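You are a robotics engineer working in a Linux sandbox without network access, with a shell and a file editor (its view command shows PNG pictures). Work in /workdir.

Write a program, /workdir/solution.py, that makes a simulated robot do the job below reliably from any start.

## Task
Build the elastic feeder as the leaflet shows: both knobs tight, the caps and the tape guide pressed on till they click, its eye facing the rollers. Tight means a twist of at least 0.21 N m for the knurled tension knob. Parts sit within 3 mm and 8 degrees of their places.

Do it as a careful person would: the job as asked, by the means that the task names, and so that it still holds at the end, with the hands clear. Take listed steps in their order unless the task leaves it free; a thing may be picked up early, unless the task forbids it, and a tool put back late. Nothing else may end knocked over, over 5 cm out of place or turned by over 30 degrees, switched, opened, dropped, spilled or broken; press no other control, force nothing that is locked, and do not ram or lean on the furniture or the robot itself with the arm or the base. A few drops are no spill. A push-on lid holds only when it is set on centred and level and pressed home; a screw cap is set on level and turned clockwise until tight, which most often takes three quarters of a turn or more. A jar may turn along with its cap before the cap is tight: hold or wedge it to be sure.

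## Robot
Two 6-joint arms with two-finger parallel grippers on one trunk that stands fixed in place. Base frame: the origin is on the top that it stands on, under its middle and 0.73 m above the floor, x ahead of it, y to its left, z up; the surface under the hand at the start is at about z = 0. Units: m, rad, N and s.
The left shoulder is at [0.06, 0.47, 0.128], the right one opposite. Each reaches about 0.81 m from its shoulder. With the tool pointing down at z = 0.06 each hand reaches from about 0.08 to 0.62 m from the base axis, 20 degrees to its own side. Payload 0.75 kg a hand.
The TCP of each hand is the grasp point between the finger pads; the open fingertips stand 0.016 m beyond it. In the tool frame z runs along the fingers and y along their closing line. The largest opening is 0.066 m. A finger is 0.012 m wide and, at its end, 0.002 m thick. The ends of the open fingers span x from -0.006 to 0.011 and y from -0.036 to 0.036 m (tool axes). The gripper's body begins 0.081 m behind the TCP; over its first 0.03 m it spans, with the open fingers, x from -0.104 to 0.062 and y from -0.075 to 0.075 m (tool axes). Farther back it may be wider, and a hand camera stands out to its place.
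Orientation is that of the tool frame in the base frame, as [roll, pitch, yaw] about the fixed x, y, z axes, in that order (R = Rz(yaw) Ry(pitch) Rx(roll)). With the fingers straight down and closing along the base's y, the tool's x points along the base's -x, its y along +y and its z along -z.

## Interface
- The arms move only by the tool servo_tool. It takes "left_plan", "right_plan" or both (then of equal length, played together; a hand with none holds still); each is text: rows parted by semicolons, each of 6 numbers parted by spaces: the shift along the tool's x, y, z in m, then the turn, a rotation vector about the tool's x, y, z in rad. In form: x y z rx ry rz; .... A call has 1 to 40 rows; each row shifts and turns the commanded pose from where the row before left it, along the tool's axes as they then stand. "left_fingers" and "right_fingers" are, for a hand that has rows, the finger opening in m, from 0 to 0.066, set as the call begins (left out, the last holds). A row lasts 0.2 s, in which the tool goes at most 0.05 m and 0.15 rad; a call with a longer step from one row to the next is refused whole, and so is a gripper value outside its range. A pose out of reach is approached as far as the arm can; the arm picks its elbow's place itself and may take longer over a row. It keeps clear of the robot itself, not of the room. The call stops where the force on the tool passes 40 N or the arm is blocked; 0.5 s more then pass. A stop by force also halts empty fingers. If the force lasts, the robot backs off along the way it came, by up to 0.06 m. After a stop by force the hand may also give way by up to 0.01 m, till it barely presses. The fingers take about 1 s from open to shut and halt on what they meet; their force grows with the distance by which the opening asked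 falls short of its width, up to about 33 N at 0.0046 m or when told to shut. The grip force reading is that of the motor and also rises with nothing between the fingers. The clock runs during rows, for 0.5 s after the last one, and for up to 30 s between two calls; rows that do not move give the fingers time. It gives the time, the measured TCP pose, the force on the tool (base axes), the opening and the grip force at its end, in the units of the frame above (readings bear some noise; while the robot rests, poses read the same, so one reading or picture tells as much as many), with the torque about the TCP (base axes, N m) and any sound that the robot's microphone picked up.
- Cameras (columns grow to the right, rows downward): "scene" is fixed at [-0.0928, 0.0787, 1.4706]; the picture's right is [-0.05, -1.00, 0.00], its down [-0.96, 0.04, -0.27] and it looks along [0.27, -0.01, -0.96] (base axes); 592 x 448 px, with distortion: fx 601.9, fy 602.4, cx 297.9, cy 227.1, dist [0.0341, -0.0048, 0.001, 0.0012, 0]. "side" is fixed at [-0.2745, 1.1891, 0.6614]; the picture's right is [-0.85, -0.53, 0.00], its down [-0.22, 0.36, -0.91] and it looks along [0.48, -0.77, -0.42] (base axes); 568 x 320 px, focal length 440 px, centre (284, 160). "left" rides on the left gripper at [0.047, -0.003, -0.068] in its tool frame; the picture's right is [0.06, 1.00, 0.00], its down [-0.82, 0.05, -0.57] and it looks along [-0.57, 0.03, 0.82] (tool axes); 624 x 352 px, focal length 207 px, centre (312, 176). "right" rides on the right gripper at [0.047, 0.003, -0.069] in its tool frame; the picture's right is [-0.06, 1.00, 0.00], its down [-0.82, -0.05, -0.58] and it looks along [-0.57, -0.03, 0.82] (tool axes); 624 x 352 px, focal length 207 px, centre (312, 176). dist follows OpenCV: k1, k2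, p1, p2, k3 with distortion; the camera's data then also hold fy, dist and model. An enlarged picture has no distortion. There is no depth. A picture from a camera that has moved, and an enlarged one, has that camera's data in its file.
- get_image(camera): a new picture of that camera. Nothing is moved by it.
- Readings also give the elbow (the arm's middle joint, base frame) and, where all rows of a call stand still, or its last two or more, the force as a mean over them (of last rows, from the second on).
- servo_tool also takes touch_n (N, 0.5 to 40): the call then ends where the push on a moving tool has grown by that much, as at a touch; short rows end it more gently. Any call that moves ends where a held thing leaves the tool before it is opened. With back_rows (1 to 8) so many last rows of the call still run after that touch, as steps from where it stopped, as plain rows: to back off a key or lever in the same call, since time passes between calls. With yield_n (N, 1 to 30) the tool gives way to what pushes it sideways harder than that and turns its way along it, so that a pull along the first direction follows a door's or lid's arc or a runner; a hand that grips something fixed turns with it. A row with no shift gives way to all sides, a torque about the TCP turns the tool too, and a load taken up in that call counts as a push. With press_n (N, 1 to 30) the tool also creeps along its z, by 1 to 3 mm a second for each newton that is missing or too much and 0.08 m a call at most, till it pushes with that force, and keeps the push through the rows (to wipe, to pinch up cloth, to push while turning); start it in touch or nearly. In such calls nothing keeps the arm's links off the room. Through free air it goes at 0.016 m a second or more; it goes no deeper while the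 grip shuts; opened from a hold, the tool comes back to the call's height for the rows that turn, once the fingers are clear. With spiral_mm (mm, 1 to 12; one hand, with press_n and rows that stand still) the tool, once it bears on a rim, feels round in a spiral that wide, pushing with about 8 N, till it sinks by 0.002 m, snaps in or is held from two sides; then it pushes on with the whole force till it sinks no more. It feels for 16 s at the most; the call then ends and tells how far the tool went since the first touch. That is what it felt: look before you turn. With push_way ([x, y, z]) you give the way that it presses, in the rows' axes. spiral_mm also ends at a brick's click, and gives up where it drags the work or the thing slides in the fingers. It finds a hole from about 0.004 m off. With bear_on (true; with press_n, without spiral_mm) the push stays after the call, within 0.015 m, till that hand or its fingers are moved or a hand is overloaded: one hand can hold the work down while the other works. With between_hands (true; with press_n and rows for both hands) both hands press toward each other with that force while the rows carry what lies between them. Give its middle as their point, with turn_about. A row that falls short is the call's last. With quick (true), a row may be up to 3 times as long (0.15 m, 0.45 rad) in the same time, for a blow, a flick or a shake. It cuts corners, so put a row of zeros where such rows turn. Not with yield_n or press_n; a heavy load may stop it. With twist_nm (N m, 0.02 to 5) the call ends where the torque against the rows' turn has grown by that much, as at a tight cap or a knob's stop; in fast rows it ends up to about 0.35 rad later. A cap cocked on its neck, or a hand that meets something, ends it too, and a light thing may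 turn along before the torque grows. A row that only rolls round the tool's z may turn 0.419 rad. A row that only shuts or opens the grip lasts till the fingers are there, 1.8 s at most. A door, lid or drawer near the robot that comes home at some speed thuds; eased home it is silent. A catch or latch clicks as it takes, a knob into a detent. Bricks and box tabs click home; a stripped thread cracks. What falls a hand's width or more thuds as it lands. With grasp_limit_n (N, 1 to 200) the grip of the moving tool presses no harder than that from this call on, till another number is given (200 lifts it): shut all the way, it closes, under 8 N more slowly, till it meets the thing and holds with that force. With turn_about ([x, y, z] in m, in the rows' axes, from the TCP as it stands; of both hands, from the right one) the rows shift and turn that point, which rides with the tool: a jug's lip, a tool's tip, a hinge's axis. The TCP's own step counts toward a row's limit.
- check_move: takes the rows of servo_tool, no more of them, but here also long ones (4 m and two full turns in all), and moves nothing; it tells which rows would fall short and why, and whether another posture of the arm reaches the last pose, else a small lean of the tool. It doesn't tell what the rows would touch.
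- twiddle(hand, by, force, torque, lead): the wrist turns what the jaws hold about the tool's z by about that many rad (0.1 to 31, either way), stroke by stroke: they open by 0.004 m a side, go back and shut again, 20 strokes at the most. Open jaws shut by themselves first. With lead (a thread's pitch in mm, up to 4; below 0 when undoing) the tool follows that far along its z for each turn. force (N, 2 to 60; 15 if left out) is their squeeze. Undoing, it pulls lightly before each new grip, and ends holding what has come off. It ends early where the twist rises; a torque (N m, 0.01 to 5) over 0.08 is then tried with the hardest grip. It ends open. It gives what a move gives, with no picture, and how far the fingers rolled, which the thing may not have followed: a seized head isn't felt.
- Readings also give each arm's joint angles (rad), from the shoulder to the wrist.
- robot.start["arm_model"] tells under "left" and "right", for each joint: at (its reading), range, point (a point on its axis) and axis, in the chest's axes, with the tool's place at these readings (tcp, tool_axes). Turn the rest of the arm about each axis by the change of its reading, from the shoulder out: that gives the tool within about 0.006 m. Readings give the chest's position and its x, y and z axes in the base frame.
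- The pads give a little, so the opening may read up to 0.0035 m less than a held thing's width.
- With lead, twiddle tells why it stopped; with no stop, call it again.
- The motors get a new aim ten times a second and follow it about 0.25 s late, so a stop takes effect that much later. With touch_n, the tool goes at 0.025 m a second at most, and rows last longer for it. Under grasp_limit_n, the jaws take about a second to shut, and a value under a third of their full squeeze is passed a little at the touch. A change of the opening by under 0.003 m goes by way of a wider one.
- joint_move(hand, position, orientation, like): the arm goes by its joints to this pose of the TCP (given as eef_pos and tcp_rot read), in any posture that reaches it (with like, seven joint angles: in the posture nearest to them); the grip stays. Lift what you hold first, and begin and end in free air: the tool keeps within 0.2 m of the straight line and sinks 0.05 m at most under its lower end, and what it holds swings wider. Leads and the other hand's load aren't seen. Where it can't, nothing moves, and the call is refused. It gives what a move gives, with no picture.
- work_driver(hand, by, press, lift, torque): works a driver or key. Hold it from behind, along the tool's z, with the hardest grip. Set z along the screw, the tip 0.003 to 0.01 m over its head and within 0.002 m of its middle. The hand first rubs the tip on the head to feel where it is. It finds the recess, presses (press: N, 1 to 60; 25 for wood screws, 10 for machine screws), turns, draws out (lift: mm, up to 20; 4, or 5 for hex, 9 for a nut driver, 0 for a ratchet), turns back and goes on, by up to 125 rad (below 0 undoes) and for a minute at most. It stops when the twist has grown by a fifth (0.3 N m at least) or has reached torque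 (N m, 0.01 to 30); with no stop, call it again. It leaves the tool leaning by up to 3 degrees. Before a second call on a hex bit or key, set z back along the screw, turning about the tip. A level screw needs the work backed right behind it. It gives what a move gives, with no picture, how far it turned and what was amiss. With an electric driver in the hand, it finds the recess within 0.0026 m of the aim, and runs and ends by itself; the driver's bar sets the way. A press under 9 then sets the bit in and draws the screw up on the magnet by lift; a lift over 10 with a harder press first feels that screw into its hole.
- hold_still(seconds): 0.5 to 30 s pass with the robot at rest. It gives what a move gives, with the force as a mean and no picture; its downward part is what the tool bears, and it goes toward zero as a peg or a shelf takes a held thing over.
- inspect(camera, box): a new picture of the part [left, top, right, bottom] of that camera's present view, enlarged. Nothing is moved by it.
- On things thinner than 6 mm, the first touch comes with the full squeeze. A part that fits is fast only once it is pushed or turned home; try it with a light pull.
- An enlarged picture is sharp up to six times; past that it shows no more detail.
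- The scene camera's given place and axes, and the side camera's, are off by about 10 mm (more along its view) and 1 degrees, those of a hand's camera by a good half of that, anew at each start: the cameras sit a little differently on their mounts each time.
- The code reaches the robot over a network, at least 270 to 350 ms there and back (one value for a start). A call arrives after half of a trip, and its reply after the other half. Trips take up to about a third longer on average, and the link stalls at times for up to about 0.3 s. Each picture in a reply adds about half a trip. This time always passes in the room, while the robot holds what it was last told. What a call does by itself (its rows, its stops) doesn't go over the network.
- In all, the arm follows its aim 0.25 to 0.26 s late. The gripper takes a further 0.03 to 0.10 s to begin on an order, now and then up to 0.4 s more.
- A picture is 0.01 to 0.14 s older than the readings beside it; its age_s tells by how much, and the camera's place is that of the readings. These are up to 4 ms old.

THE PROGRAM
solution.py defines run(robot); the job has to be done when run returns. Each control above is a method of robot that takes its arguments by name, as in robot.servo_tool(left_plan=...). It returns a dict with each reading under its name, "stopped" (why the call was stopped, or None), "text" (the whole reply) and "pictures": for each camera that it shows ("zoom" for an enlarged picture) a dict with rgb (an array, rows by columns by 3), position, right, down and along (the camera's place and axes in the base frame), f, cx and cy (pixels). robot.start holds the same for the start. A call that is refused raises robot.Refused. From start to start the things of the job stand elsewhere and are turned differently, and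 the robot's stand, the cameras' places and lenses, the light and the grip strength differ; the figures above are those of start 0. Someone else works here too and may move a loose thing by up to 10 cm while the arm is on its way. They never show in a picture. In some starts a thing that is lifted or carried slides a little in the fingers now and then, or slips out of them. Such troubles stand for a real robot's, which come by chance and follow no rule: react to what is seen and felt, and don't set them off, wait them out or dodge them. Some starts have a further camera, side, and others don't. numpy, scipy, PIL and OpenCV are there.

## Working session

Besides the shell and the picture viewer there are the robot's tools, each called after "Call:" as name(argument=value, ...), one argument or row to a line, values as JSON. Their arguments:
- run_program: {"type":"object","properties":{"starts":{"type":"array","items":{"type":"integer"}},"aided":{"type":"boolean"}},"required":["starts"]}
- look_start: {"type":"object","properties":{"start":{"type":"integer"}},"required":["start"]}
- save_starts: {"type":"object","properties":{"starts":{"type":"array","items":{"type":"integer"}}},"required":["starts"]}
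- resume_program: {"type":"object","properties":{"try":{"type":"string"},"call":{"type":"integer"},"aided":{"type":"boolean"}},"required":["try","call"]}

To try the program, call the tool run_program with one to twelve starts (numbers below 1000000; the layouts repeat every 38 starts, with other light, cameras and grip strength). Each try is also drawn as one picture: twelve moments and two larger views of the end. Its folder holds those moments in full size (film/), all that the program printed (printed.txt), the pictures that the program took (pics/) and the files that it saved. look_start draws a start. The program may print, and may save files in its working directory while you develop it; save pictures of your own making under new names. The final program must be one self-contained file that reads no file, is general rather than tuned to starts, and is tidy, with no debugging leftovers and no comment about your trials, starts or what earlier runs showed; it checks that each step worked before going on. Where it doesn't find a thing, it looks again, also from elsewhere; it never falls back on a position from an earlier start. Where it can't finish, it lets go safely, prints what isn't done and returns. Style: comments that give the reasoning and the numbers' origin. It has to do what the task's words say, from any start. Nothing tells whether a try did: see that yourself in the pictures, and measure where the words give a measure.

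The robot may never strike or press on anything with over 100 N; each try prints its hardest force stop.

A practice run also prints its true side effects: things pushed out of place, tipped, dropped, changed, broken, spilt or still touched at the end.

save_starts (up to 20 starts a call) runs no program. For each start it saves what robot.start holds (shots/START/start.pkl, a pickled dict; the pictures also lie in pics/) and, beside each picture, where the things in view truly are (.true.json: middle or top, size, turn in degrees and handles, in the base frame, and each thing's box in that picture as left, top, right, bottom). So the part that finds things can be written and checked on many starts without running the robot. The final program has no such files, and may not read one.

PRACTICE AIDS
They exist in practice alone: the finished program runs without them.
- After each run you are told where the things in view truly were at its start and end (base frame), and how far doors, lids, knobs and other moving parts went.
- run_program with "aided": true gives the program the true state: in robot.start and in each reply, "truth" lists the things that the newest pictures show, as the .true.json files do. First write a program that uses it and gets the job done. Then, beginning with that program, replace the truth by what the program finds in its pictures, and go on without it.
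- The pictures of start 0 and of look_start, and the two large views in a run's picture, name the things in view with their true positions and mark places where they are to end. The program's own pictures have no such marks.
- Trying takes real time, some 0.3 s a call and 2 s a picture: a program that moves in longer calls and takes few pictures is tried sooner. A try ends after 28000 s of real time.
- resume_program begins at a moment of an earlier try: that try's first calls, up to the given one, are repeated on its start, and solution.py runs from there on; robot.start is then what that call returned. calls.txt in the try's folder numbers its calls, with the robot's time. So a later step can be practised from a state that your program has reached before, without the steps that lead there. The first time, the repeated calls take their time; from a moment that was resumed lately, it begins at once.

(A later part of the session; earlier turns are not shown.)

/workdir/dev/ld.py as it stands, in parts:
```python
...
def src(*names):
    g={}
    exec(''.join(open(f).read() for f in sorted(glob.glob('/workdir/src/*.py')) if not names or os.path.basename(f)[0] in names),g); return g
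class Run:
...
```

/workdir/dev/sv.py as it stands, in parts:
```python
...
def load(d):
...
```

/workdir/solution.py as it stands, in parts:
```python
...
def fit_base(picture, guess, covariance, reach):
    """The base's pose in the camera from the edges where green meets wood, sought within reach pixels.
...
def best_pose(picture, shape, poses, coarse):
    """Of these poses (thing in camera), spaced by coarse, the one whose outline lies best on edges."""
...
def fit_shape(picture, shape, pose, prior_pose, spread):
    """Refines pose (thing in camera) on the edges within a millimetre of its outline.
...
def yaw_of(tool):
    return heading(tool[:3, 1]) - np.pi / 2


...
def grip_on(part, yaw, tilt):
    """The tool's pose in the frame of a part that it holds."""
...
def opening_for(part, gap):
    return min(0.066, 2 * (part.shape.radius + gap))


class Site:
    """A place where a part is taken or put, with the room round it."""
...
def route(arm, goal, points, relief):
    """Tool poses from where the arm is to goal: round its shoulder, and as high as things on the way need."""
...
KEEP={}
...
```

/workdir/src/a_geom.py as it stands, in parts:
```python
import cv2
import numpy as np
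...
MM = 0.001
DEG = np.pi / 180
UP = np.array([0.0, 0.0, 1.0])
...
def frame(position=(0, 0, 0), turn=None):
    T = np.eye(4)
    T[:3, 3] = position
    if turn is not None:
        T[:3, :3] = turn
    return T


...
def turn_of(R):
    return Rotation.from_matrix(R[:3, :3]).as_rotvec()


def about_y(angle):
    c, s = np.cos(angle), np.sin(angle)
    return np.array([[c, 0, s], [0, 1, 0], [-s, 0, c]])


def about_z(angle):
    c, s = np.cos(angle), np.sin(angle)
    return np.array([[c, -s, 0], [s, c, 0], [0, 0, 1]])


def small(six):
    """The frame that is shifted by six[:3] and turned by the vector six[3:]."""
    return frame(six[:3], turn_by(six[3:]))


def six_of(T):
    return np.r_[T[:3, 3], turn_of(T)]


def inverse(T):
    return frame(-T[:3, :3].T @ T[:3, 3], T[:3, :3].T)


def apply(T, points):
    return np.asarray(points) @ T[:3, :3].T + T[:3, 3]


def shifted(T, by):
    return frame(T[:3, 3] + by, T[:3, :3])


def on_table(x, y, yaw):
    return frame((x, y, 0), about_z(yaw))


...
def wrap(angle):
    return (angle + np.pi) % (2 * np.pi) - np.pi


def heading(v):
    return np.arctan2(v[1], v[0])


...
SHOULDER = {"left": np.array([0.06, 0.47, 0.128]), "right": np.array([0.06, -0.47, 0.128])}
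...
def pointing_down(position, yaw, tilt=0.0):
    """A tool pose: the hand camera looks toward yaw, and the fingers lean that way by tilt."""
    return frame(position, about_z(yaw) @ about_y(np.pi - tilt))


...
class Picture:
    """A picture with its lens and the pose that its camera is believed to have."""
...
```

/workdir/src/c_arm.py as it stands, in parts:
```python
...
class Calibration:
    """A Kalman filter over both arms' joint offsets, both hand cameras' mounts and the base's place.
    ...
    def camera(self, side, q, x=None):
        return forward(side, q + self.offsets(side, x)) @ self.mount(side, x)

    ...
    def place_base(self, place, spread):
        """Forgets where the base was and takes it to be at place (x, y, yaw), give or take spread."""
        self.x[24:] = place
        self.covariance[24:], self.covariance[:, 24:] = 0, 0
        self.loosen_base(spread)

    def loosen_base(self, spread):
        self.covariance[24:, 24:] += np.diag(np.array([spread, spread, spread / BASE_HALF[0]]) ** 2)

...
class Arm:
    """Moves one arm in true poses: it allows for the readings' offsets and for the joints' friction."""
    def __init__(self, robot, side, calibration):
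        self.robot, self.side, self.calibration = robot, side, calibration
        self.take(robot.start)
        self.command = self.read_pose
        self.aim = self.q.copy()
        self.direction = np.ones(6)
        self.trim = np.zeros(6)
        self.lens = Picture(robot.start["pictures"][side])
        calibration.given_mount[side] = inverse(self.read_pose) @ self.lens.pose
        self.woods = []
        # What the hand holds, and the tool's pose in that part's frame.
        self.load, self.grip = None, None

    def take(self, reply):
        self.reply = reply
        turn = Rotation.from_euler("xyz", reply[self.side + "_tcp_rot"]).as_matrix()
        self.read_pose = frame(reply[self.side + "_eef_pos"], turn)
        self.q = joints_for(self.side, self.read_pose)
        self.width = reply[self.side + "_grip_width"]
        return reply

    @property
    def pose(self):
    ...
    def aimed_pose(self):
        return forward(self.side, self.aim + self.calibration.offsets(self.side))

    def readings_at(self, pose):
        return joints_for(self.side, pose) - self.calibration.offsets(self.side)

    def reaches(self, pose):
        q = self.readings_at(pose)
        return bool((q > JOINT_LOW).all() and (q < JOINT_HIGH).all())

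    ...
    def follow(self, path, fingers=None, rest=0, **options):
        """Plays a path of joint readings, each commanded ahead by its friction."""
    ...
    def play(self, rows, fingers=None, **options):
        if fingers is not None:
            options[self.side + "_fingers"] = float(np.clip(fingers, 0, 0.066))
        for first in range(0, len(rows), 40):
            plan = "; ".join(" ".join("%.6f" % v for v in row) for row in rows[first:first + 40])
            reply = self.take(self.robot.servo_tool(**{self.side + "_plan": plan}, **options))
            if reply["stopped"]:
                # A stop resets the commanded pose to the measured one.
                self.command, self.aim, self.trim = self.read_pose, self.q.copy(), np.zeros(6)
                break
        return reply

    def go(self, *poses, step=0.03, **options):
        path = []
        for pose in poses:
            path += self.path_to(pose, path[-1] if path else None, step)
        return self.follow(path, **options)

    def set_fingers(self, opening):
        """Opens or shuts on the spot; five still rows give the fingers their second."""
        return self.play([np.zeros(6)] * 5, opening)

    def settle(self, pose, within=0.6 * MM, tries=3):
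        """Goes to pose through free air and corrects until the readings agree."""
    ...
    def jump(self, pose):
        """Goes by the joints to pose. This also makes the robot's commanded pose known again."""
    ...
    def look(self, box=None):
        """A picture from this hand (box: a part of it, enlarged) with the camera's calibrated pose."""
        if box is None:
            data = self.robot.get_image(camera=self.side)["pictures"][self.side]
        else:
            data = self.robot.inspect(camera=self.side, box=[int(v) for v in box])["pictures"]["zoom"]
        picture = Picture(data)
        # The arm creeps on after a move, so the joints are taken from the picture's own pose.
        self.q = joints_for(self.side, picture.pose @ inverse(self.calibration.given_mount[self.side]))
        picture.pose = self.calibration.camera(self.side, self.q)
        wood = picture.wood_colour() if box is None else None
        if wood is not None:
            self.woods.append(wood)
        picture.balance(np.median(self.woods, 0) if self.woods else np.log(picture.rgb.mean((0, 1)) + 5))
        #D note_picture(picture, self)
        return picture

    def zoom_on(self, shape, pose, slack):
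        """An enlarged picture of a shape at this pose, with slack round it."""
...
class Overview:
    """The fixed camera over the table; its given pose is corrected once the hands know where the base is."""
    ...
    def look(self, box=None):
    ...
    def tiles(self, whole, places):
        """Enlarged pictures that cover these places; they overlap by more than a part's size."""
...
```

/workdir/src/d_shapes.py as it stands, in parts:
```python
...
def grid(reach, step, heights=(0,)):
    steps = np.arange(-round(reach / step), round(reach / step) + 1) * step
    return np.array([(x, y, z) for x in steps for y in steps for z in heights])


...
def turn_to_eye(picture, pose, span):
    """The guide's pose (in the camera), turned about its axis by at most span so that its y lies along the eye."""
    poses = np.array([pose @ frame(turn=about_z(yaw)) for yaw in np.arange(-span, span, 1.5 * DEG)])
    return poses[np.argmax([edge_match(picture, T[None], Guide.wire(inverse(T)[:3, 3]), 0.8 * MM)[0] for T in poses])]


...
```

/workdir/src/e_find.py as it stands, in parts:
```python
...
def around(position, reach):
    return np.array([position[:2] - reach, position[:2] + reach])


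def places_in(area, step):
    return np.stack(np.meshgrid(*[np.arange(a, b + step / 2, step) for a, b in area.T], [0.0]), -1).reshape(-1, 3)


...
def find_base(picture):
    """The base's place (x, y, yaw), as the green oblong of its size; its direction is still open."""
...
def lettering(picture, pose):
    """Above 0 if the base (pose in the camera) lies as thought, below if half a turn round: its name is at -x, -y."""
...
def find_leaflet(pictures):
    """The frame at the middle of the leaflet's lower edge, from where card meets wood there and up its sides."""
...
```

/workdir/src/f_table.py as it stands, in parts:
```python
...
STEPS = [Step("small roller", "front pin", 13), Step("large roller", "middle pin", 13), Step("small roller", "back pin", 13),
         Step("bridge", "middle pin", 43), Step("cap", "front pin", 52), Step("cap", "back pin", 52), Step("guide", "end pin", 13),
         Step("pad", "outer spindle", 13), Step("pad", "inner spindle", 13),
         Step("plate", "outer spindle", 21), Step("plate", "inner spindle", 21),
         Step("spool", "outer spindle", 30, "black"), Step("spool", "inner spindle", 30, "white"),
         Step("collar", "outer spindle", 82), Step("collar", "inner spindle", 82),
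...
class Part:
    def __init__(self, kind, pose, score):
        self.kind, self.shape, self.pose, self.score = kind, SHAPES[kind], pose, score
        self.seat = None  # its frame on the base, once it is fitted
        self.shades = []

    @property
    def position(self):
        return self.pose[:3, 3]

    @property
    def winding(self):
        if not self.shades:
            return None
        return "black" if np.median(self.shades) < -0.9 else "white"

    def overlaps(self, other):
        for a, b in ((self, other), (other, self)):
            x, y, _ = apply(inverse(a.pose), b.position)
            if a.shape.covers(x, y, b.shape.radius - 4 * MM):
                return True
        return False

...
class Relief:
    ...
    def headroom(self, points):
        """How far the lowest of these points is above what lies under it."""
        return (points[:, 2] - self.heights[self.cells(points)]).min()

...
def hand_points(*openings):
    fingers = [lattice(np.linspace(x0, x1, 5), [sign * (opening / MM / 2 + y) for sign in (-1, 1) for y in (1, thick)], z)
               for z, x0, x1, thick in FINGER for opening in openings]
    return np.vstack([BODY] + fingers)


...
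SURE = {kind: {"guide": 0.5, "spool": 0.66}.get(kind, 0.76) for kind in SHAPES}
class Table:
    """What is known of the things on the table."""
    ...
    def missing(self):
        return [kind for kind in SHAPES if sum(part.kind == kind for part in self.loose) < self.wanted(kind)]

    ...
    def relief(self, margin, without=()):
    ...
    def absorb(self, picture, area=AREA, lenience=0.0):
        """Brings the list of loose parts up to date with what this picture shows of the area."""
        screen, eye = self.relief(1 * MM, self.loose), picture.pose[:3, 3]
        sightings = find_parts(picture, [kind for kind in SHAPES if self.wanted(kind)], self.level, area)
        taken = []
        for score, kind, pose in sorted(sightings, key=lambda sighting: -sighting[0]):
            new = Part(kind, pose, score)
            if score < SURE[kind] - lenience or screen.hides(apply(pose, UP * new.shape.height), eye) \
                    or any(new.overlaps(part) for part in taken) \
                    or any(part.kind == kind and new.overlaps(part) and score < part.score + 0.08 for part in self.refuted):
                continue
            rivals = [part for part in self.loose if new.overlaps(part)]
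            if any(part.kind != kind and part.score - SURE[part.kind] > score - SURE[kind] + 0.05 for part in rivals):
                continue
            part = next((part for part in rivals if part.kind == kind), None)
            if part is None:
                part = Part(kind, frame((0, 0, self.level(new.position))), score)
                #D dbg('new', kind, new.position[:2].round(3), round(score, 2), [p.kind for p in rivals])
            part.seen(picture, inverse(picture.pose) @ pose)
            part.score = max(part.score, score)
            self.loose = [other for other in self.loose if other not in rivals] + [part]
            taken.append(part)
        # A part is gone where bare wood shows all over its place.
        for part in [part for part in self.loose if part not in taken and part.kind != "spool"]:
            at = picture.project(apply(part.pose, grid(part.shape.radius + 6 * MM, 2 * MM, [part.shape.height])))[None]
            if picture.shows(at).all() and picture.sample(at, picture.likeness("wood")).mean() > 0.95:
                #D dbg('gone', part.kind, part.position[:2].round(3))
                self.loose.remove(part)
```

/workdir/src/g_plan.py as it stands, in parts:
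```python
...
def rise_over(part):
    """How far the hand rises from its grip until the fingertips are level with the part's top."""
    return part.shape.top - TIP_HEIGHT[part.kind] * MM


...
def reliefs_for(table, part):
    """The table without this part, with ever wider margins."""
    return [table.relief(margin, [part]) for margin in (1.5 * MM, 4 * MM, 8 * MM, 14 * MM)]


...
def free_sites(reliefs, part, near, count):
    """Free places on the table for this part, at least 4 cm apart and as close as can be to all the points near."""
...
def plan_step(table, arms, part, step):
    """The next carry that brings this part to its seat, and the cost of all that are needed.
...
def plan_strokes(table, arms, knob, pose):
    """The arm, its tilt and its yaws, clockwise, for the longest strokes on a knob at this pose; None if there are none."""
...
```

```bash
cd /workdir && python - <<'E'
s=open('src/f_table.py').read()
s=s.replace('''            rivals = [part for part in self.loose if new.overlaps(part)]
''','''            # A far view can be off by more than a small part's size.
            rivals = [part for part in self.loose if new.overlaps(part)
                      or part.kind == kind and part not in taken and np.linalg.norm(part.position - new.position) < 0.03]
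''')
open('src/f_table.py','w').write(s)
s=open('src/c_arm.py').read()
s=s.replace('''        self.robot, self.side, self.calibration = robot, side, calibration
        self.take(robot.start)
''','''        self.robot, self.side, self.calibration = robot, side, calibration
        self.heard = ""
        self.take(robot.start)
''')
s=s.replace('''        self.width = reply[self.side + "_grip_width"]
        return reply
''','''        self.width = reply[self.side + "_grip_width"]
        self.heard += str(reply.get("heard") or "")
        return reply
''')
s=s.replace('''            data = self.robot.get_image(camera=self.side)["pictures"][self.side]
        else:
            data = self.robot.inspect(camera=self.side, box=[int(v) for v in box])["pictures"]["zoom"]
        picture = Picture(data)
''','''            reply = self.robot.get_image(camera=self.side)
        else:
            reply = self.robot.inspect(camera=self.side, box=[int(v) for v in box])
        picture = Picture(reply["pictures"][self.side if box is None else "zoom"])
        self.heard += str(reply.get("heard") or "")
''')
s=s.replace('''            if reply["stopped"]:
''','''            #D note_move(self, reply, rows, options)
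            if reply["stopped"]:
''')
s=s.replace('''    def readings_at(self, pose):''','''    @property
    def twist(self):
        """The torque about the tool's z, which is the wrist motor's own and has little friction in it."""
        return abs(self.read_pose[:3, 2] @ self.reply[self.side + "_torque"])

    def readings_at(self, pose):''')
open('src/c_arm.py','w').write(s)
E
cat > src/h_work.py <<'E'


# ---------------------------------------------------------------- doing the job

class Setback(Exception):
    """Something went wrong that a fresh attempt can mend."""


class Unfinished(Exception):
    """The job can't go on."""


def resting(arm, aside=False):
    """Where an idle hand waits: out of the other's way, or (aside) out of the scene camera's view as well."""
    sign = np.sign(SHOULDER[arm.side][1])
    return pointing_down((0.12, 0.76 * sign, 0.3), 1.36 * sign) if aside else pointing_down((0.33, 0.5 * sign, 0.3), 0)


def view_of(arm, point, back, height, yaw=0.0, tilt=0.0):
    """A tool pose whose camera looks at point from the shoulder's side, drawn in until the arm reaches it."""
    way = heading(point - SHOULDER[arm.side])
    for back in back + np.arange(0, 0.4, 0.02):
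        pose = pointing_down((*(point - about_z(way)[:, 0] * back)[:2], height), way + yaw, tilt)
        if arm.reaches(pose):
            return pose
    return None


class Job:
    # Views of the base (back, height, yaw, tilt) that differ enough to tell the joints' offsets apart.
    VIEWS = [(0.1, 0.24, 0, 0), (0.1, 0.2, 1.3, 0), (0.1, 0.2, -1.3, 0), (0.02, 0.17, 0, 0.45), (0.2, 0.2, 0, 0.3)]

    def __init__(self, robot):
        self.calibration = Calibration()
        self.arms = [Arm(robot, side, self.calibration) for side in SHOULDER]
        self.overview, self.table = Overview(robot), Table(self.calibration)

    # ------------------------------------------------------------ moving

    def check(self, arm):
        if arm.load and arm.width < 2 * arm.load.shape.radius - 8 * MM:
            raise Setback("the %s slipped out" % arm.load.kind)
        if arm.reply["stopped"]:
            raise Setback("the %s arm was stopped: %s" % (arm.side, arm.reply["stopped"]))

    def travel(self, arm, goal, fingers=None):
        """Takes a hand over everything on the table to goal, after the other has made room."""
        other = self.arms[arm is self.arms[0]]
        for mover, pose in ((other, resting(other)), (arm, goal)):
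            if mover is other and abs(other.pose[1, 3]) > 0.45 and other.pose[2, 3] > 0.25:
                continue
            points = hand_points(mover.width, fingers or mover.width)
            if mover.load:
                points = np.vstack([points, apply(inverse(mover.grip), mover.load.shape.foot)])
            way = route(mover, pose, points, *(self.table.relief(margin, [mover.load]) for margin in (15 * MM, 2 * MM)))
            mover.trim[:] = 0
            mover.go(*way, fingers=fingers if mover is arm else None, rest=1)
            self.check(mover)

    def clear_view(self):
        for arm in self.arms:
            if np.linalg.norm((arm.pose - resting(arm, aside=True))[:3, 3]) > 0.08:
                self.travel(arm, resting(arm, aside=True))
        return self.overview.look()

    def sweep(self, near=None):
        """Pictures from the hands, with the area that each shows well; first those closest to near."""
        spots = [(arm, SHOULDER[arm.side] + about_z(angle * np.sign(SHOULDER[arm.side][1]))[:, 0] * reach)
                 for arm in self.arms for angle, reach in ((0.3, 0.34), (0.2, 0.56), (-0.3, 0.56), (-0.5, 0.3), (-0.75, 0.56), (-1.2, 0.45))]
        if near is not None:
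            spots.sort(key=lambda spot: np.linalg.norm((spot[1] - near)[:2]))
        for arm, spot in spots:
            yield self.look_down(arm, spot), around(spot, 0.2)

    def look_down(self, arm, spot):
        pose = view_of(arm, spot, 0.1, 0.22)
        self.travel(arm, resting(arm) if pose is None else pose, fingers=0.066)
        return arm.look()

    def nearest_arm(self, position):
        return min(self.arms, key=lambda arm: np.linalg.norm(position - SHOULDER[arm.side]))

    # ------------------------------------------------------------ getting to know the table

    def base_in(self, picture):
        """The base's pose in this picture's camera, the right way round, or None."""
        place = find_base(picture)
        spread = np.diag([0.02, 0.02, 0.03, 0.02, 0.02, 0.05]) ** 2
        fit = place is not None and fit_base(picture, inverse(picture.pose) @ on_table(*place), spread, 30)
        verdict = lettering(picture, fit[0]) if fit else 0
        #D dbg('base_in', place, verdict)
        if abs(verdict) < 0.08:
            return None
        return fit[0] if verdict > 0 else fit[0] @ frame(turn=about_z(np.pi))

    def locate_base(self):
        """Finds the base anew: in the scene picture, else with the hands."""
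        for picture, _ in chain([(self.clear_view(), AREA)], self.sweep(np.array([0.25, 0, 0]))):
            pose = self.base_in(picture)
            if pose is not None:
                pose = picture.pose @ pose
                return self.calibration.place_base([*pose[:2, 3], heading(pose[:, 0])], 0.02)
        raise Unfinished("the feeder base isn't to be found")

    def calibrate(self, arm):
        """Looks at the base from several sides until the arm's errors are known; returns the pictures."""
        for _ in range(3):
            pictures = []
            for view in self.VIEWS:
                pose = view_of(arm, self.calibration.base[:3, 3], *view)
                if pose is not None:
                    self.travel(arm, pose, fingers=0.066)
                    picture = arm.look()
                    if self.calibration.see_base(arm.side, arm.q, picture, 60 if len(pictures) < 3 else 14) is not None:
                        pictures.append((picture, arm.q))
            if len(pictures) >= len(self.VIEWS) - 1:
                for picture, q in pictures:
                    picture.pose = self.calibration.camera(arm.side, q)
                return [picture for picture, _ in pictures]
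            self.locate_base()
        raise Unfinished("the %s hand can't make out the base" % arm.side)

    def prepare(self):
        for arm in self.arms:
            arm.jump(resting(arm))
        self.locate_base()
        pictures = [picture for arm in self.arms for picture in self.calibrate(arm)]
        whole = self.clear_view()
        pose = self.base_in(whole)
        if pose is not None:
            correction = self.calibration.base @ inverse(pose) @ inverse(whole.pose)
            # A camera is a few centimetres and degrees off at most; more would mean that the base has moved.
            if np.linalg.norm((whole.pose @ pose - self.calibration.base)[:3, 3]) < 0.06 and np.linalg.norm(turn_of(correction)) < 6 * DEG:
                self.overview.correction, whole.pose = correction, correction @ whole.pose
        self.table.leaflet = find_leaflet(pictures + [whole])
        #D dbg('leaflet', None if self.table.leaflet is None else self.table.leaflet[:2, 3])
        for picture in self.overview.tiles(whole, places_in(AREA, 0.02)):
            self.table.absorb(picture)
        # Every part is also something to keep clear of, so all are sought before any is touched.
        for picture in pictures:
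            if self.table.missing():
                self.table.absorb(picture, around(self.calibration.base[:3, 3], 0.25))
        if self.table.missing():
            for picture, area in self.sweep():
                self.table.absorb(picture, area)
                if not self.table.missing():
                    break
        #D dbg('missing', self.table.missing())

    def search(self, found, near):
        """Looks again until found(): from above the place near, then everywhere, each time less strictly."""
        def looks():
            if near is not None:
                yield self.look_down(self.nearest_arm(near), near), around(near, 0.18)
            whole = self.clear_view()
            for area in ([] if near is None else [around(near, 0.12)]) + [AREA]:
                for picture in self.overview.tiles(whole, places_in(area, 0.02)):
                    yield picture, AREA
            yield from self.sweep(near)

        for lenience in (0, 0.1, 0.2):
            for picture, area in looks():
                self.table.absorb(picture, area, lenience)
                if found():
                    return True
        return False

    # ------------------------------------------------------------ close looks

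    def measure(self, arm, part, slack):
        """Brings a loose part's place up to date from an enlarged picture; a part that isn't there is struck off."""
        picture = arm.zoom_on(part.shape, part.pose, slack + 4 * MM)
        guess = inverse(picture.pose) @ part.pose
        pose, score = max((best_pose(picture, part.shape, guess @ frame(turn=about_z(turn)), grid(slack, 1.2 * MM), 1.2 * MM)
                           for turn in (np.arange(-6, 7, 2) * DEG if part.kind == "bridge" else [0])), key=lambda fit: fit[1])
        pose, share = fit_shape(picture, part.shape, pose, pose, [0.01, 0.01, 0.5 * MM, 0.003, 0.003, 0.05])
        #D before = part.pose; note_fit('table', part, picture, pose, score, share)
        if score < SURE[part.kind] - 0.15 or share < 0.4:
            self.table.loose.remove(part)
            self.table.refuted.append(part)
            raise Setback("the %s isn't where it was seen" % part.kind)
        part.seen(picture, pose)
        #D dbg('measure', part.kind, ((part.pose - before)[:2, 3] / MM).round(1), 'yaw', round(heading(part.pose[:, 0]) / DEG), 'z', round((picture.pose @ pose)[2, 3] / MM, 1), round(score, 2), round(share, 2))

    def see_load(self, arm):
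        """Measures how the held part sits in the fingers, where it may have slid or tipped."""
        part = arm.load
        for reach, leans in ((2 * MM, [0]), (9 * MM, np.arange(-24, 25, 6) * DEG)):
            picture = arm.zoom_on(part.shape, arm.pose @ inverse(arm.grip), reach + 3 * MM)
            tool, fits = inverse(picture.pose) @ arm.pose, []
            # It can only move along the pads and turn about the line between them.
            shifts = np.array([(x, y, z) for x, z, _ in grid(reach, MM) for y in (-MM, 0, MM)])
            for lean in leans:
                held = frame((0, 0, 0.008), about_y(lean)) @ frame((0, 0, -0.008)) @ inverse(arm.grip)
                fits.append(best_pose(picture, part.shape, tool @ held, shifts @ held[:3, :3], 1.2 * MM))
            pose, score = max(fits, key=lambda fit: fit[1])
            pose, share = fit_shape(picture, part.shape, pose, pose, [3 * MM] * 3 + [0.03, 0.03, 0.02])
            #D note_fit('hand', part, picture, pose, score, share); d = six_of(arm.grip @ inverse(tool) @ pose); dbg('load', part.kind, ((inverse(tool) @ pose)[:3, 3] / MM).round(1), 'moved', (d[:3] / MM).round(1), (d[3:] / DEG).round(1), round(score, 2), round(share, 2))
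            if score > SURE[part.kind] - 0.2 and share > 0.6:
                arm.grip = inverse(turn_to_eye(picture, pose, 20 * DEG) if part.kind == "guide" else pose) @ tool
                return
        raise Setback("the %s isn't seen in the hand" % part.kind)

    def see_base(self, arm):
        """The base's pose as this hand sees it now; what is left of the arm's errors is then the same for both."""
        picture = arm.look()
        self.calibration.loosen_base(0.3 * MM)
        pose = self.calibration.see_base(arm.side, arm.q, picture, 14)
        if pose is None:
            self.base_lost = True
            raise Setback("the base isn't where it was")
        return self.calibration.camera(arm.side, arm.q) @ pose

    def height_on_pin(self, arm, part, step, base, low, high):
        """How high a part is on its pin, sought between low and high, or None if it isn't on it."""
        seat = base @ frame((*step.seat[:2, 3], (low + high) / 2))
        picture = arm.zoom_on(part.shape, seat, (high - low) / 3 + 4 * MM)
        heights = np.arange(low, high, 0.7 * MM) - (low + high) / 2
        pose, score = best_pose(picture, part.shape, inverse(picture.pose) @ seat, grid(0.7 * MM, 0.7 * MM, heights), 1 * MM)
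        # The pin holds it to within half a millimetre sideways.
        height = apply(inverse(base) @ picture.pose, pose[:3, 3])[2]
        on_pin = inverse(picture.pose) @ base @ frame((*step.seat[:2, 3], height))
        pose, share = fit_shape(picture, part.shape, pose, on_pin, [0.3 * MM, 0.3 * MM, 3 * MM, 0.01, 0.01, 0.02])
        found = inverse(base) @ picture.pose @ pose
        #D note_fit('pin', part, picture, pose, score, share, inverse(picture.pose) @ base @ step.seat); dbg('on pin', part.kind, ((found - step.seat)[:3, 3] / MM).round(1), round(score, 2), round(share, 2))
        return found[2, 3] if share > 0.5 else None

    # ------------------------------------------------------------ taking and putting down

    def shut_on(self, arm, part):
        arm.set_fingers(0)
        # The pads give, and a waist is narrower than the rim.
        return -5 * MM < arm.width - 2 * part.shape.radius < 2 * MM

    def pick(self, carry, winding):
        arm, part = carry.arm, carry.part
        planned, opening = part.pose, opening_for(part, carry.source.gap)
        self.travel(arm, shifted(part.pose @ carry.grip, UP * max(rise_over(part) + 0.03, 0.065)), fingers=opening)
        self.table.absorb(arm.look(), around(part.position, 0.1))
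        if part not in self.table.loose:
            raise Setback("the %s has gone" % part.kind)
        self.measure(arm, part, 10 * MM)
        if winding and part.winding != winding:
            raise Setback("this spool isn't the %s one" % winding)
        site = Site(reliefs_for(self.table, part), part, part.pose, carry.source.rise, carry.source.gap)
        if site.cost(arm, carry.grip) > carry.source.cost(arm, carry.grip) + 2.5 or abs(six_of(inverse(planned) @ part.pose)[5]) > 0.3:
            raise Setback("things lie otherwise than planned")
        arm.settle(shifted(part.pose @ carry.grip, UP * (rise_over(part) + 6 * MM)), 1 * MM, 1)
        self.measure(arm, part, 4 * MM)
        arm.settle(part.pose @ carry.grip, 1.2 * MM, 1)
        self.check(arm)
        if not self.shut_on(arm, part):
            raise Setback("the fingers missed the %s" % part.kind)
        # From here on the part's frame is turned so that it ends square with its target's.
        arm.load, arm.grip = part, frame(turn=about_z(carry.spin)) @ inverse(part.pose) @ arm.pose
        self.see_load(arm)

    def release(self, arm, gap):
        part, arm.load = arm.load, None
        arm.set_fingers(opening_for(part, gap))
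        return part

    def withdraw(self, arm, by):
        arm.go(shifted(arm.aimed_pose, UP * by), step=0.015)

    def put_down(self, arm, site):
        part = arm.load
        self.travel(arm, shifted(site.pose @ arm.grip, UP * 0.07))
        self.table.absorb(arm.look(), around(site.pose[:3, 3], 0.08))
        self.see_load(arm)
        if self.table.relief(3 * MM, [part]).headroom(apply(site.pose, part.shape.foot)) < 0:
            raise Setback("the place to put the %s down is taken" % part.kind)
        arm.settle(shifted(site.pose @ arm.grip, UP * 0.012), 2 * MM, 1)
        arm.go(shifted(site.pose @ arm.grip, -UP * 2 * MM), step=0.004, rest=2)
        self.check(arm)
        pose = arm.pose @ inverse(arm.grip)
        part.pose = on_table(*pose[:2, 3], heading(pose[:, 0]) if part.kind in ("bridge", "guide") else 0)
        self.release(arm, WIDE_GAP)
        self.table.loose.append(part)
        self.withdraw(arm, rise_over(part) + 0.02)

    # ------------------------------------------------------------ fitting a part

    @staticmethod
    def tool_for(arm, step, base, height):
        return base @ frame((*step.seat[:2, 3], height)) @ arm.grip

    def offset(self, arm, step):
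        """Looks at the held part and the base: the base's pose, the part's worst miss sideways, and its height."""
        self.see_load(arm)
        base = self.see_base(arm)
        pose, bores = inverse(base) @ arm.pose @ inverse(arm.grip), arm.load.shape.bores * [1, 1, 0]
        miss = np.linalg.norm((apply(pose, bores) - apply(step.seat, bores))[:, :2], axis=1).max()
        #D dbg('offset', ((pose - step.seat)[:2, 3] / MM).round(2), 'miss %.2f' % (miss / MM), 'over entry %.1f' % ((pose[2, 3] - step.entry) / MM), (turn_of(pose) / DEG).round(1))
        return base, miss, pose[2, 3]

    def thread(self, arm, step):
        """Lines the held part up over its pin and lowers it onto the tip; returns the base's pose."""
        self.travel(arm, self.tool_for(arm, step, self.calibration.base, step.entry + 0.018))
        for _ in range(3):
            for _ in range(5):
                base, miss, height = self.offset(arm, step)
                # A bore is 0.5 mm wider in radius than its pin, and the bevels lead in as much again.
                if miss < 0.7 * MM and height < step.entry + 7 * MM:
                    break
                seated = self.tool_for(arm, step, base, step.seat[2, 3])
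                room = self.table.relief(0, [arm.load]).headroom(apply(seated, hand_points(arm.width)))
                if not arm.reaches(seated) or room < -2 * MM:
                    raise Setback("the %s sits too badly in the fingers" % step.kind)
                arm.settle(self.tool_for(arm, step, base, step.entry + 4 * MM))
                self.check(arm)
            arm.go(self.tool_for(arm, step, base, step.entry - 8 * MM), step=0.003, rest=2)
            self.check(arm)
            base, miss, height = self.offset(arm, step)
            # A knob sinks 3 mm, to the start of its thread.
            if miss < 1.5 * MM and height < step.entry - (1.6 if step.kind == "knob" else 3.5) * MM:
                return base
            arm.go(self.tool_for(arm, step, base, step.entry + 0.012), step=0.005, rest=1)
            self.check(arm)
        raise Setback("the %s won't go onto the pin" % step.kind)

    def press(self, arm, step, base):
        """Takes the held part down its pin. The soft arm pushes with 1 to 2 N for each mm that it aims too low."""
        bottom = step.seat[2, 3]
        if step.kind in ("cap", "guide"):
            for depth in np.arange(2, 19, 2) * MM:
                if "snap" not in arm.heard and not arm.reply["stopped"]:
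                    arm.go(self.tool_for(arm, step, base, bottom - depth), step=0.002, rest=2)
        elif step.kind != "knob":
            arm.go(self.tool_for(arm, step, base, bottom - 3 * MM), step=0.006, rest=2)
        height = (inverse(base) @ arm.pose @ inverse(arm.grip))[2, 3]
        #D dbg('pressed', step.kind, 'height %.1f' % ((height - bottom) / MM), arm.heard)
        # Easing off keeps the hand from lurching down as it opens, but it must not pull.
        if arm.aimed_pose[2, 3] < arm.pose[2, 3] - 4 * MM:
            arm.go(self.tool_for(arm, step, base, height - 2 * MM), rest=1)
        return height

    def seat(self, arm, step):
        """Puts the held part on its pin and sees that it is home; returns it."""
        arm.heard = ""
        base = self.thread(arm, step)
        # A knob is home, for now, at the start of its thread.
        bottom = step.entry - 3.2 * MM if step.kind == "knob" else step.seat[2, 3]
        for attempt in range(3):
            height = self.press(arm, step, base)
            part = self.release(arm, NARROW_GAP)
            base = self.see_base(arm)
            height = self.height_on_pin(arm, part, step, base, bottom - 4 * MM, max(height, bottom) + 8 * MM)
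            if height is None:
                self.withdraw(arm, step.entry - bottom + rise_over(part) + 0.01)
                raise Setback("the %s isn't on its pin" % step.kind)
            if height < bottom + 2.5 * MM and ("snap" in arm.heard or step.kind not in ("cap", "guide")):
                self.withdraw(arm, max(step.entry - bottom, part.shape.top) + 0.01)
                return part
            tool = inverse(base) @ arm.pose
            arm.grip = grip_on(part, yaw_of(tool), np.arccos(-tool[2, 2]))
            arm.settle(self.tool_for(arm, step, base, height), 1 * MM, 1)
            if not self.shut_on(arm, part):
                break
            arm.load = part
        arm.load = None
        raise Unfinished("%s won't go home" % step)

    def tighten(self, knob, step):
        """Screws a knob down, stroke by stroke, until it takes a twist well over the 0.21 N m asked."""
        # The reading includes about 0.05 N m of friction; the fingers slip at about 0.55 N m.
        tight, pitch = 0.36, 1.25 * MM
        height, turned, felt = step.entry - 3.2 * MM, 0.0, False
        plan = plan_strokes(self.table, self.arms, knob, self.calibration.base @ frame((*step.seat[:2, 3], height)))
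        if plan is None:
            raise Unfinished("no hand can turn %s" % step)
        arm, tilt, yaws = plan

        def tool(base, yaw, rise=0.0):
            centre = apply(base, (*step.seat[:2, 3], max(height - pitch * turned / (2 * np.pi), step.seat[2, 3]) + rise))
            return frame(centre, self.calibration.base[:3, :3]) @ grip_on(knob, yaw, tilt)

        self.travel(arm, tool(self.calibration.base, yaws[0], rise_over(knob) + 0.012), fingers=opening_for(knob, WIDE_GAP))
        # The thread is 39 rad long.
        while turned < 60:
            base = self.see_base(arm)
            arm.settle(tool(base, yaws[0]), 0.8 * MM, 2)
            self.check(arm)
            if not self.shut_on(arm, knob):
                raise Setback("the fingers missed the knob")
            yaw = yaws[0]
            arm.go(tool(base, yaw, -1.5 * MM), rest=1)
            while yaw > yaws[-1] + 0.02 and not (felt and arm.twist > tight):
                # The twist grows by 0.75 N m per rad, so once it is felt the steps are small.
                ahead = [max(yaw - 0.08, yaws[-1])] if felt else yaws[yaws < yaw - 0.02]
                reply = arm.follow([arm.readings_at(tool(base, a, -1.5 * MM)) for a in ahead], rest=1, twist_nm=0.5 if felt else 0.15)
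                yaw = ahead[-1] + wrap(yaw_of(inverse(self.calibration.base) @ arm.aimed_pose) - ahead[-1])
                if reply["stopped"]:
                    yaw = yaws[0] - (yaws[0] - yaw + 0.2) % (2 * np.pi) + 0.2
                felt = arm.twist > 0.12 or bool(reply["stopped"])
                #D dbg('stroke', round(turned + yaws[0] - yaw, 2), 'twist %.3f' % arm.twist, 'lag %.3f' % ((arm.aim - arm.q)[5] * 14.9), reply['stopped'] or '')
            done, turned = felt and arm.twist > tight, turned + yaws[0] - yaw
            arm.set_fingers(opening_for(knob, WIDE_GAP))
            if done:
                seen = self.height_on_pin(arm, knob, step, self.see_base(arm), step.seat[2, 3] - 4 * MM, step.entry)
                self.withdraw(arm, rise_over(knob) + 0.02)
                if seen is None or seen > step.seat[2, 3] + 3 * MM:
                    raise Unfinished("%s is tight before it is down" % step)
                return
            arm.follow([arm.readings_at(tool(base, a)) for a in yaws[yaws > yaw][::2][::-1]], rest=1)
        raise Unfinished("%s doesn't get tight" % step)

    # ------------------------------------------------------------ one step, with fresh attempts

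    def candidates(self, step):
        return [part for part in self.table.loose if part.kind == step.kind and part.winding in (step.winding, None)]

    def recover(self):
        """Frees both hands: what is still held is put down, what was dropped is forgotten, to be sought again."""
        for arm in self.arms:
            part = arm.load
            if part and arm.width > 2 * part.shape.radius - 8 * MM:
                self.travel(arm, shifted(arm.aimed_pose, UP * 0.02))
                reliefs = reliefs_for(self.table, part)
                options = [(site.cost(arm, frame(turn=about_z(yaw)) @ arm.grip), yaw, site)
                           for site in free_sites(reliefs, part, [part.position, SHOULDER[arm.side]], 10)
                           for yaw in ([0, np.pi] if part.kind in ("bridge", "guide") else np.arange(0, 360, 20) * DEG)]
                _, yaw, site = min(options, key=lambda option: option[0])
                arm.grip = frame(turn=about_z(yaw)) @ arm.grip
                self.put_down(arm, site)
            elif part:
                arm.load, self.hint = None, arm.pose[:3, 3] * [1, 1, 0]
            elif arm.width < 0.06 and arm.pose[2, 3] < 0.14:
                arm.set_fingers(max(arm.width + 0.008, 0.03))
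        if self.base_lost:
            self.locate_base()
            self.calibrate(self.nearest_arm(self.calibration.base[:3, 3]))
            self.base_lost = False

    def attempt(self, step):
        """One carry toward this step; returns the part once it is fitted."""
        if not self.search_for(step):
            raise Unfinished("the %s isn't to be found" % step.kind)
        cost, carry, direct = min((plan_step(self.table, self.arms, part, step) for part in self.candidates(step)),
                                  key=lambda plan: plan[0] - 10 * plan[1].part.score)
        arm, part = carry.arm, carry.part
        self.hint = part.position
        #D dbg('==', step, arm.side, 'cost %.1f' % cost, 'direct' if direct else 'via %s' % carry.target.pose[:2, 3], part.position[:2].round(3), 'tilt %.2f' % np.arccos(-carry.grip[2, 2]))
        if not np.isfinite(cost):
            self.table.absorb(self.look_down(self.nearest_arm(part.position), part.position), around(part.position, 0.15))
            raise Setback("no hand can take the %s" % part.kind)
        self.pick(carry, step.winding)
        self.table.loose.remove(part)
        if direct:
            return self.seat(arm, step)
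        return self.put_down(arm, carry.target)

    def search_for(self, step):
        return self.candidates(step) or self.search(lambda: self.candidates(step), self.hint)

    def insist(self, action, *arguments):
        """Repeats an action, with the hands freed after each setback, until it returns something."""
        troubled = False
        for _ in range(12):
            try:
                if troubled:
                    self.recover()
                troubled, result = False, action(*arguments)
                if result is not None:
                    return result
            except Setback as setback:
                #D dbg('SETBACK', setback)
                troubled, reason = True, setback
        raise Unfinished(reason)

    def do(self, step):
        self.hint = None
        part = self.insist(self.attempt, step)
        part.seat = step.seat
        self.table.fitted.append(part)
        if step.kind == "knob":
            self.insist(lambda: self.tighten(part, step) or True)
        #D note_step(self, step)


def run(robot):
    job = Job(robot)
    job.base_lost = False
    #D KEEP['job'] = job
    try:
        job.prepare()
        for step in STEPS:
            job.do(step)
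        job.clear_view()
        print("The feeder is built.")
    except (Unfinished, Setback) as reason:
        print("Not done: %s" % reason)
E
sed -i 's/^import cv2$/from itertools import chain\n\nimport cv2/' src/a_geom.py
cat > dev/build.py <<'E'
import glob,re,sys
s=''.join(open(f).read() for f in sorted(glob.glob('/workdir/src/*.py')))
if sys.argv[1:]==['final']: s=re.sub(r'(?m)^ *#D .*\n','',s)
else: s=re.sub(r'(?m)^( *)#D ',r'\1',s)+''.join(open(f).read() for f in sys.argv[1:])+open('/workdir/dev/rec.py').read()
compile(s,'solution.py','exec'); open('/workdir/solution.py','w').write(s); print(s.count('\n'),'lines')
E
cat > dev/rec.py <<'E'


# ---- DEV recorder
import pickle, sys, time, traceback
np.set_printoptions(precision=4,suppress=True,linewidth=200,legacy='1.25')
CALLS=[]; OUT=open('dbg.txt','w'); KEEP={'pics':{},'fits':[],'steps':[],'moves':[]}
def dbg(*a): print('[%d]'%len(CALLS),*a,file=OUT,flush=True)
def note_picture(p,arm):
    p.n=len(CALLS); KEEP['pics'][p.n]=(p.pose,arm and arm.side,arm and arm.q,arm and arm.pose,np.median(arm.woods,0) if arm and arm.woods else None)
def note_fit(tag,part,p,pose,score,share,ref=None): KEEP['fits'].append((tag,part.kind,p.n,pose,score,share,ref))
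def note_move(arm,r,rows,o):
    s=arm.side; KEEP['moves'].append((len(CALLS),s,arm.aim.copy(),arm.q.copy(),arm.trim.copy(),arm.direction.copy()))
    dbg('  .',s[0],len(rows),(arm.pose[:3,3]*1e3).round(),'err',((arm.pose-arm.aimed_pose)[:3,3]*1e3).round(1),'F',np.round(r.get(s+'_mean force',r[s+'_force'])),'w %.1f'%(arm.width*1e3),r['stopped'] or '',r.get('heard') or '')
def note_step(job,step):
    c=job.calibration; KEEP['steps'].append((len(CALLS),str(step),c.x.copy(),c.covariance.copy(),dict(c.given_mount),[(p.kind,p.pose,p.score,list(p.shades)) for p in job.table.loose],job.table.leaflet,job.overview.correction,[(a.command,a.aim,a.direction,a.trim,np.median(a.woods,0)) for a in job.arms]))
    dbg('DONE',step)
def strip(r): return {a:(b if a!='pictures' else {c:{x:y for x,y in p.items() if x!='rgb'} for c,p in b.items()}) for a,b in r.items()}
class Rec:
    def __init__(s,robot): s._r=robot; s.start=robot.start; s.Refused=robot.Refused
    def __getattr__(s,n):
        f=getattr(s._r,n)
        def g(**k):
            try: r=f(**k)
            except s._r.Refused as e:
                CALLS.append((n,k,str(e))); dbg('REFUSED',n,e); raise
            CALLS.append((n,k,strip(r))); return r
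        return g
_run=run
def run(robot):
    t0=time.time()
    try: _run(Rec(robot))
    except Exception: dbg(traceback.format_exc()); print(traceback.format_exc()[-400:])
    finally:
        job=KEEP.pop('job',None)
        if job: c=job.calibration; KEEP['cal']=(c.x,c.covariance,c.given_mount)
        pickle.dump(dict(start=strip(robot.start),calls=CALLS,keep=KEEP),open('log.pkl','wb')); dbg('real',round(time.time()-t0),'cpu',round(time.process_time()))
E
python dev/build.py
```

```text
1767 lines
```

Call:
run_program(
  starts=[1,4,17],
)

```text
start 1: the program ran to its end; ended at 559 s after 238 calls; force stops 0; side effects: none; picture: runs/013_start1/film.png
truly, at the start (base frame, m): feeder base middle [0.285, 0.086, 0.052], turned -84.0 degrees; brake pad middle [0.326, 0.422, 0.004], turned 92.0 degrees; spool plate middle [0.143, 0.252, 0.005], turned -42.0 degrees; black elastic spool middle [0.429, 0.386, 0.026], turned 108.0 degrees; spool collar middle [0.426, 0.106, 0.006], turned -91.0 degrees; brake pad middle [0.524, 0.355, 0.004], turned 80.0 degrees; spool plate middle [0.351, 0.292, 0.005], turned -154.0 degrees; white elastic spool middle [0.208, 0.392, 0.026], turned -172.0 degrees; spool collar middle [0.411, 0.018, 0.006], turned -16.0 degrees; small roller middle [0.165, -0.046, 0.015], turned -132.0 degrees; large roller middle [0.522, -0.32, 0.015], turned 55.0 degrees; small roller middle [0.469, 0.171, 0.015], turned -151.0 degrees; roller bridge middle [0.281, -0.243, 0.005], turned -23.0 degrees; knurled tension knob middle [0.367, -0.211, 0.008], turned -103.0 degrees; knurled tension knob middle [0.445, -0.337, 0.008], turned -23.0 degrees; pin cap middle [0.392, -0.066, 0.009], turned 47.0 degrees
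truly, at the end (base frame, m): feeder base middle [0.285, 0.086, 0.052], turned -84.0 degrees; brake pad middle [0.326, 0.422, 0.004], turned 92.0 degrees; spool plate middle [0.143, 0.252, 0.005], turned -42.0 degrees; black elastic spool middle [0.429, 0.386, 0.026], turned 108.0 degrees; spool collar middle [0.426, 0.106, 0.006], turned -91.0 degrees; brake pad middle [0.524, 0.355, 0.004], turned 80.0 degrees; spool plate middle [0.351, 0.292, 0.005], turned -154.0 degrees; white elastic spool middle [0.208, 0.392, 0.026], turned -172.0 degrees; spool collar middle [0.411, 0.018, 0.006], turned -16.0 degrees; small roller middle [0.165, -0.046, 0.015], turned -132.0 degrees; large roller middle [0.292, 0.022, 0.028], turned 91.0 degrees; small roller middle [0.249, 0.017, 0.028], turned -156.0 degrees; roller bridge middle [0.281, -0.243, 0.005], turned -23.0 degrees; knurled tension knob middle [0.367, -0.211, 0.008], turned -103.0 degrees; knurled tension knob middle [0.445, -0.337, 0.008], turned -23.0 degrees; pin cap middle [0.392, -0.066, 0.009], turned 47.0 degrees
Not done: the small roller isn't to be found

start 4: the program ran to its end; ended at 287 s after 146 calls; force stops 0; side effects: fd roller0 is still touched; picture: runs/013_start4/film.png
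truly, at the start (base frame, m): feeder base middle [0.201, 0.061, 0.052], turned -71.0 degrees; brake pad middle [0.346, 0.181, 0.004], turned -156.0 degrees; spool plate middle [0.486, 0.459, 0.005], turned 56.0 degrees; black elastic spool middle [0.369, 0.343, 0.026], turned -41.0 degrees; spool collar middle [0.271, 0.381, 0.006], turned 68.0 degrees; brake pad middle [0.403, 0.223, 0.004], turned 70.0 degrees; spool plate middle [0.497, 0.348, 0.005], turned 110.0 degrees; white elastic spool middle [0.271, 0.566, 0.026], turned 42.0 degrees; spool collar middle [0.456, 0.089, 0.006], turned -126.0 degrees; small roller middle [0.468, 0.156, 0.015], turned 79.0 degrees; large roller middle [0.363, -0.072, 0.015], turned 83.0 degrees; small roller middle [0.344, 0.087, 0.015], turned -16.0 degrees; roller bridge middle [0.343, -0.286, 0.005], turned -168.0 degrees; knurled tension knob middle [0.462, -0.144, 0.008], turned -82.0 degrees; knurled tension knob middle [0.231, -0.169, 0.008], turned 17.0 degrees; pin cap middle [0.395, 0.115, 0.009], turned 94.0 degrees
truly, at the end (base frame, m): feeder base middle [0.201, 0.061, 0.052], turned -71.0 degrees; brake pad middle [0.346, 0.181, 0.004], turned -156.0 degrees; spool plate middle [0.486, 0.459, 0.005], turned 56.0 degrees; black elastic spool middle [0.369, 0.343, 0.026], turned -41.0 degrees; spool collar middle [0.271, 0.381, 0.006], turned 68.0 degrees; brake pad middle [0.403, 0.223, 0.004], turned 70.0 degrees; spool plate middle [0.497, 0.348, 0.005], turned 110.0 degrees; white elastic spool middle [0.271, 0.566, 0.026], turned 42.0 degrees; spool collar middle [0.456, 0.089, 0.006], turned -126.0 degrees; small roller middle [0.299, 0.342, 0.082], turned 89.0 degrees; large roller middle [0.363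, -0.072, 0.015], turned 83.0 degrees; small roller middle [0.344, 0.087, 0.015], turned -16.0 degrees; roller bridge middle [0.343, -0.286, 0.005], turned -168.0 degrees; knurled tension knob middle [0.462, -0.144, 0.008], turned -82.0 degrees; knurled tension knob middle [0.231, -0.169, 0.008], turned 17.0 degrees; pin cap middle [0.395, 0.115, 0.009], turned 94.0 degrees
Not done: the small roller isn't seen in the hand

start 17: the program ran to its end; ended at 1062 s after 412 calls; force stops 0; side effects: none; picture: runs/013_start17/film.png
truly, at the start (base frame, m): feeder base middle [0.298, -0.021, 0.052], turned -82.0 degrees; brake pad middle [0.308, 0.43, 0.004], turned 155.0 degrees; spool plate middle [0.267, 0.211, 0.005], turned -135.0 degrees; black elastic spool middle [0.233, 0.313, 0.026], turned 78.0 degrees; spool collar middle [0.459, 0.218, 0.006], turned -124.0 degrees; brake pad middle [0.373, 0.231, 0.004], turned 110.0 degrees; spool plate middle [0.226, 0.472, 0.005], turned -31.0 degrees; white elastic spool middle [0.508, 0.397, 0.026], turned 1.0 degrees; spool collar middle [0.32, 0.334, 0.006], turned 74.0 degrees; small roller middle [0.449, 0.035, 0.015], turned 102.0 degrees; large roller middle [0.398, -0.308, 0.015], turned -43.0 degrees; small roller middle [0.453, -0.206, 0.015], turned -177.0 degrees; roller bridge middle [0.369, -0.474, 0.005], turned 10.0 degrees; knurled tension knob middle [0.471, -0.432, 0.008], turned 102.0 degrees; knurled tension knob middle [0.327, -0.231, 0.008], turned 138.0 degrees; pin cap middle [0.404, -0.214, 0.009], turned 117.0 degrees
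truly, at the end (base frame, m): feeder base middle [0.298, -0.021, 0.052], turned -82.0 degrees; brake pad middle [0.308, 0.43, 0.004], turned 155.0 degrees; spool plate middle [0.267, 0.211, 0.005], turned -135.0 degrees; black elastic spool middle [0.233, 0.313, 0.026], turned 78.0 degrees; spool collar middle [0.459, 0.218, 0.006], turned -124.0 degrees; brake pad middle [0.373, 0.231, 0.004], turned 110.0 degrees; spool plate middle [0.226, 0.472, 0.005], turned -31.0 degrees; white elastic spool middle [0.508, 0.397, 0.026], turned 1.0 degrees; spool collar middle [0.32, 0.334, 0.006], turned 74.0 degrees; small roller middle [0.187, 0.152, 0.015], turned 82.0 degrees; large roller middle [0.398, -0.308, 0.015], turned -43.0 degrees; small roller middle [0.266, -0.09, 0.028], turned -158.0 degrees; roller bridge middle [0.369, -0.474, 0.005], turned 10.0 degrees; knurled tension knob middle [0.471, -0.432, 0.008], turned 102.0 degrees; knurled tension knob middle [0.327, -0.231, 0.008], turned 138.0 degrees; pin cap middle [0.404, -0.214, 0.009], turned 117.0 degrees
Not done: the small roller isn't to be found
```

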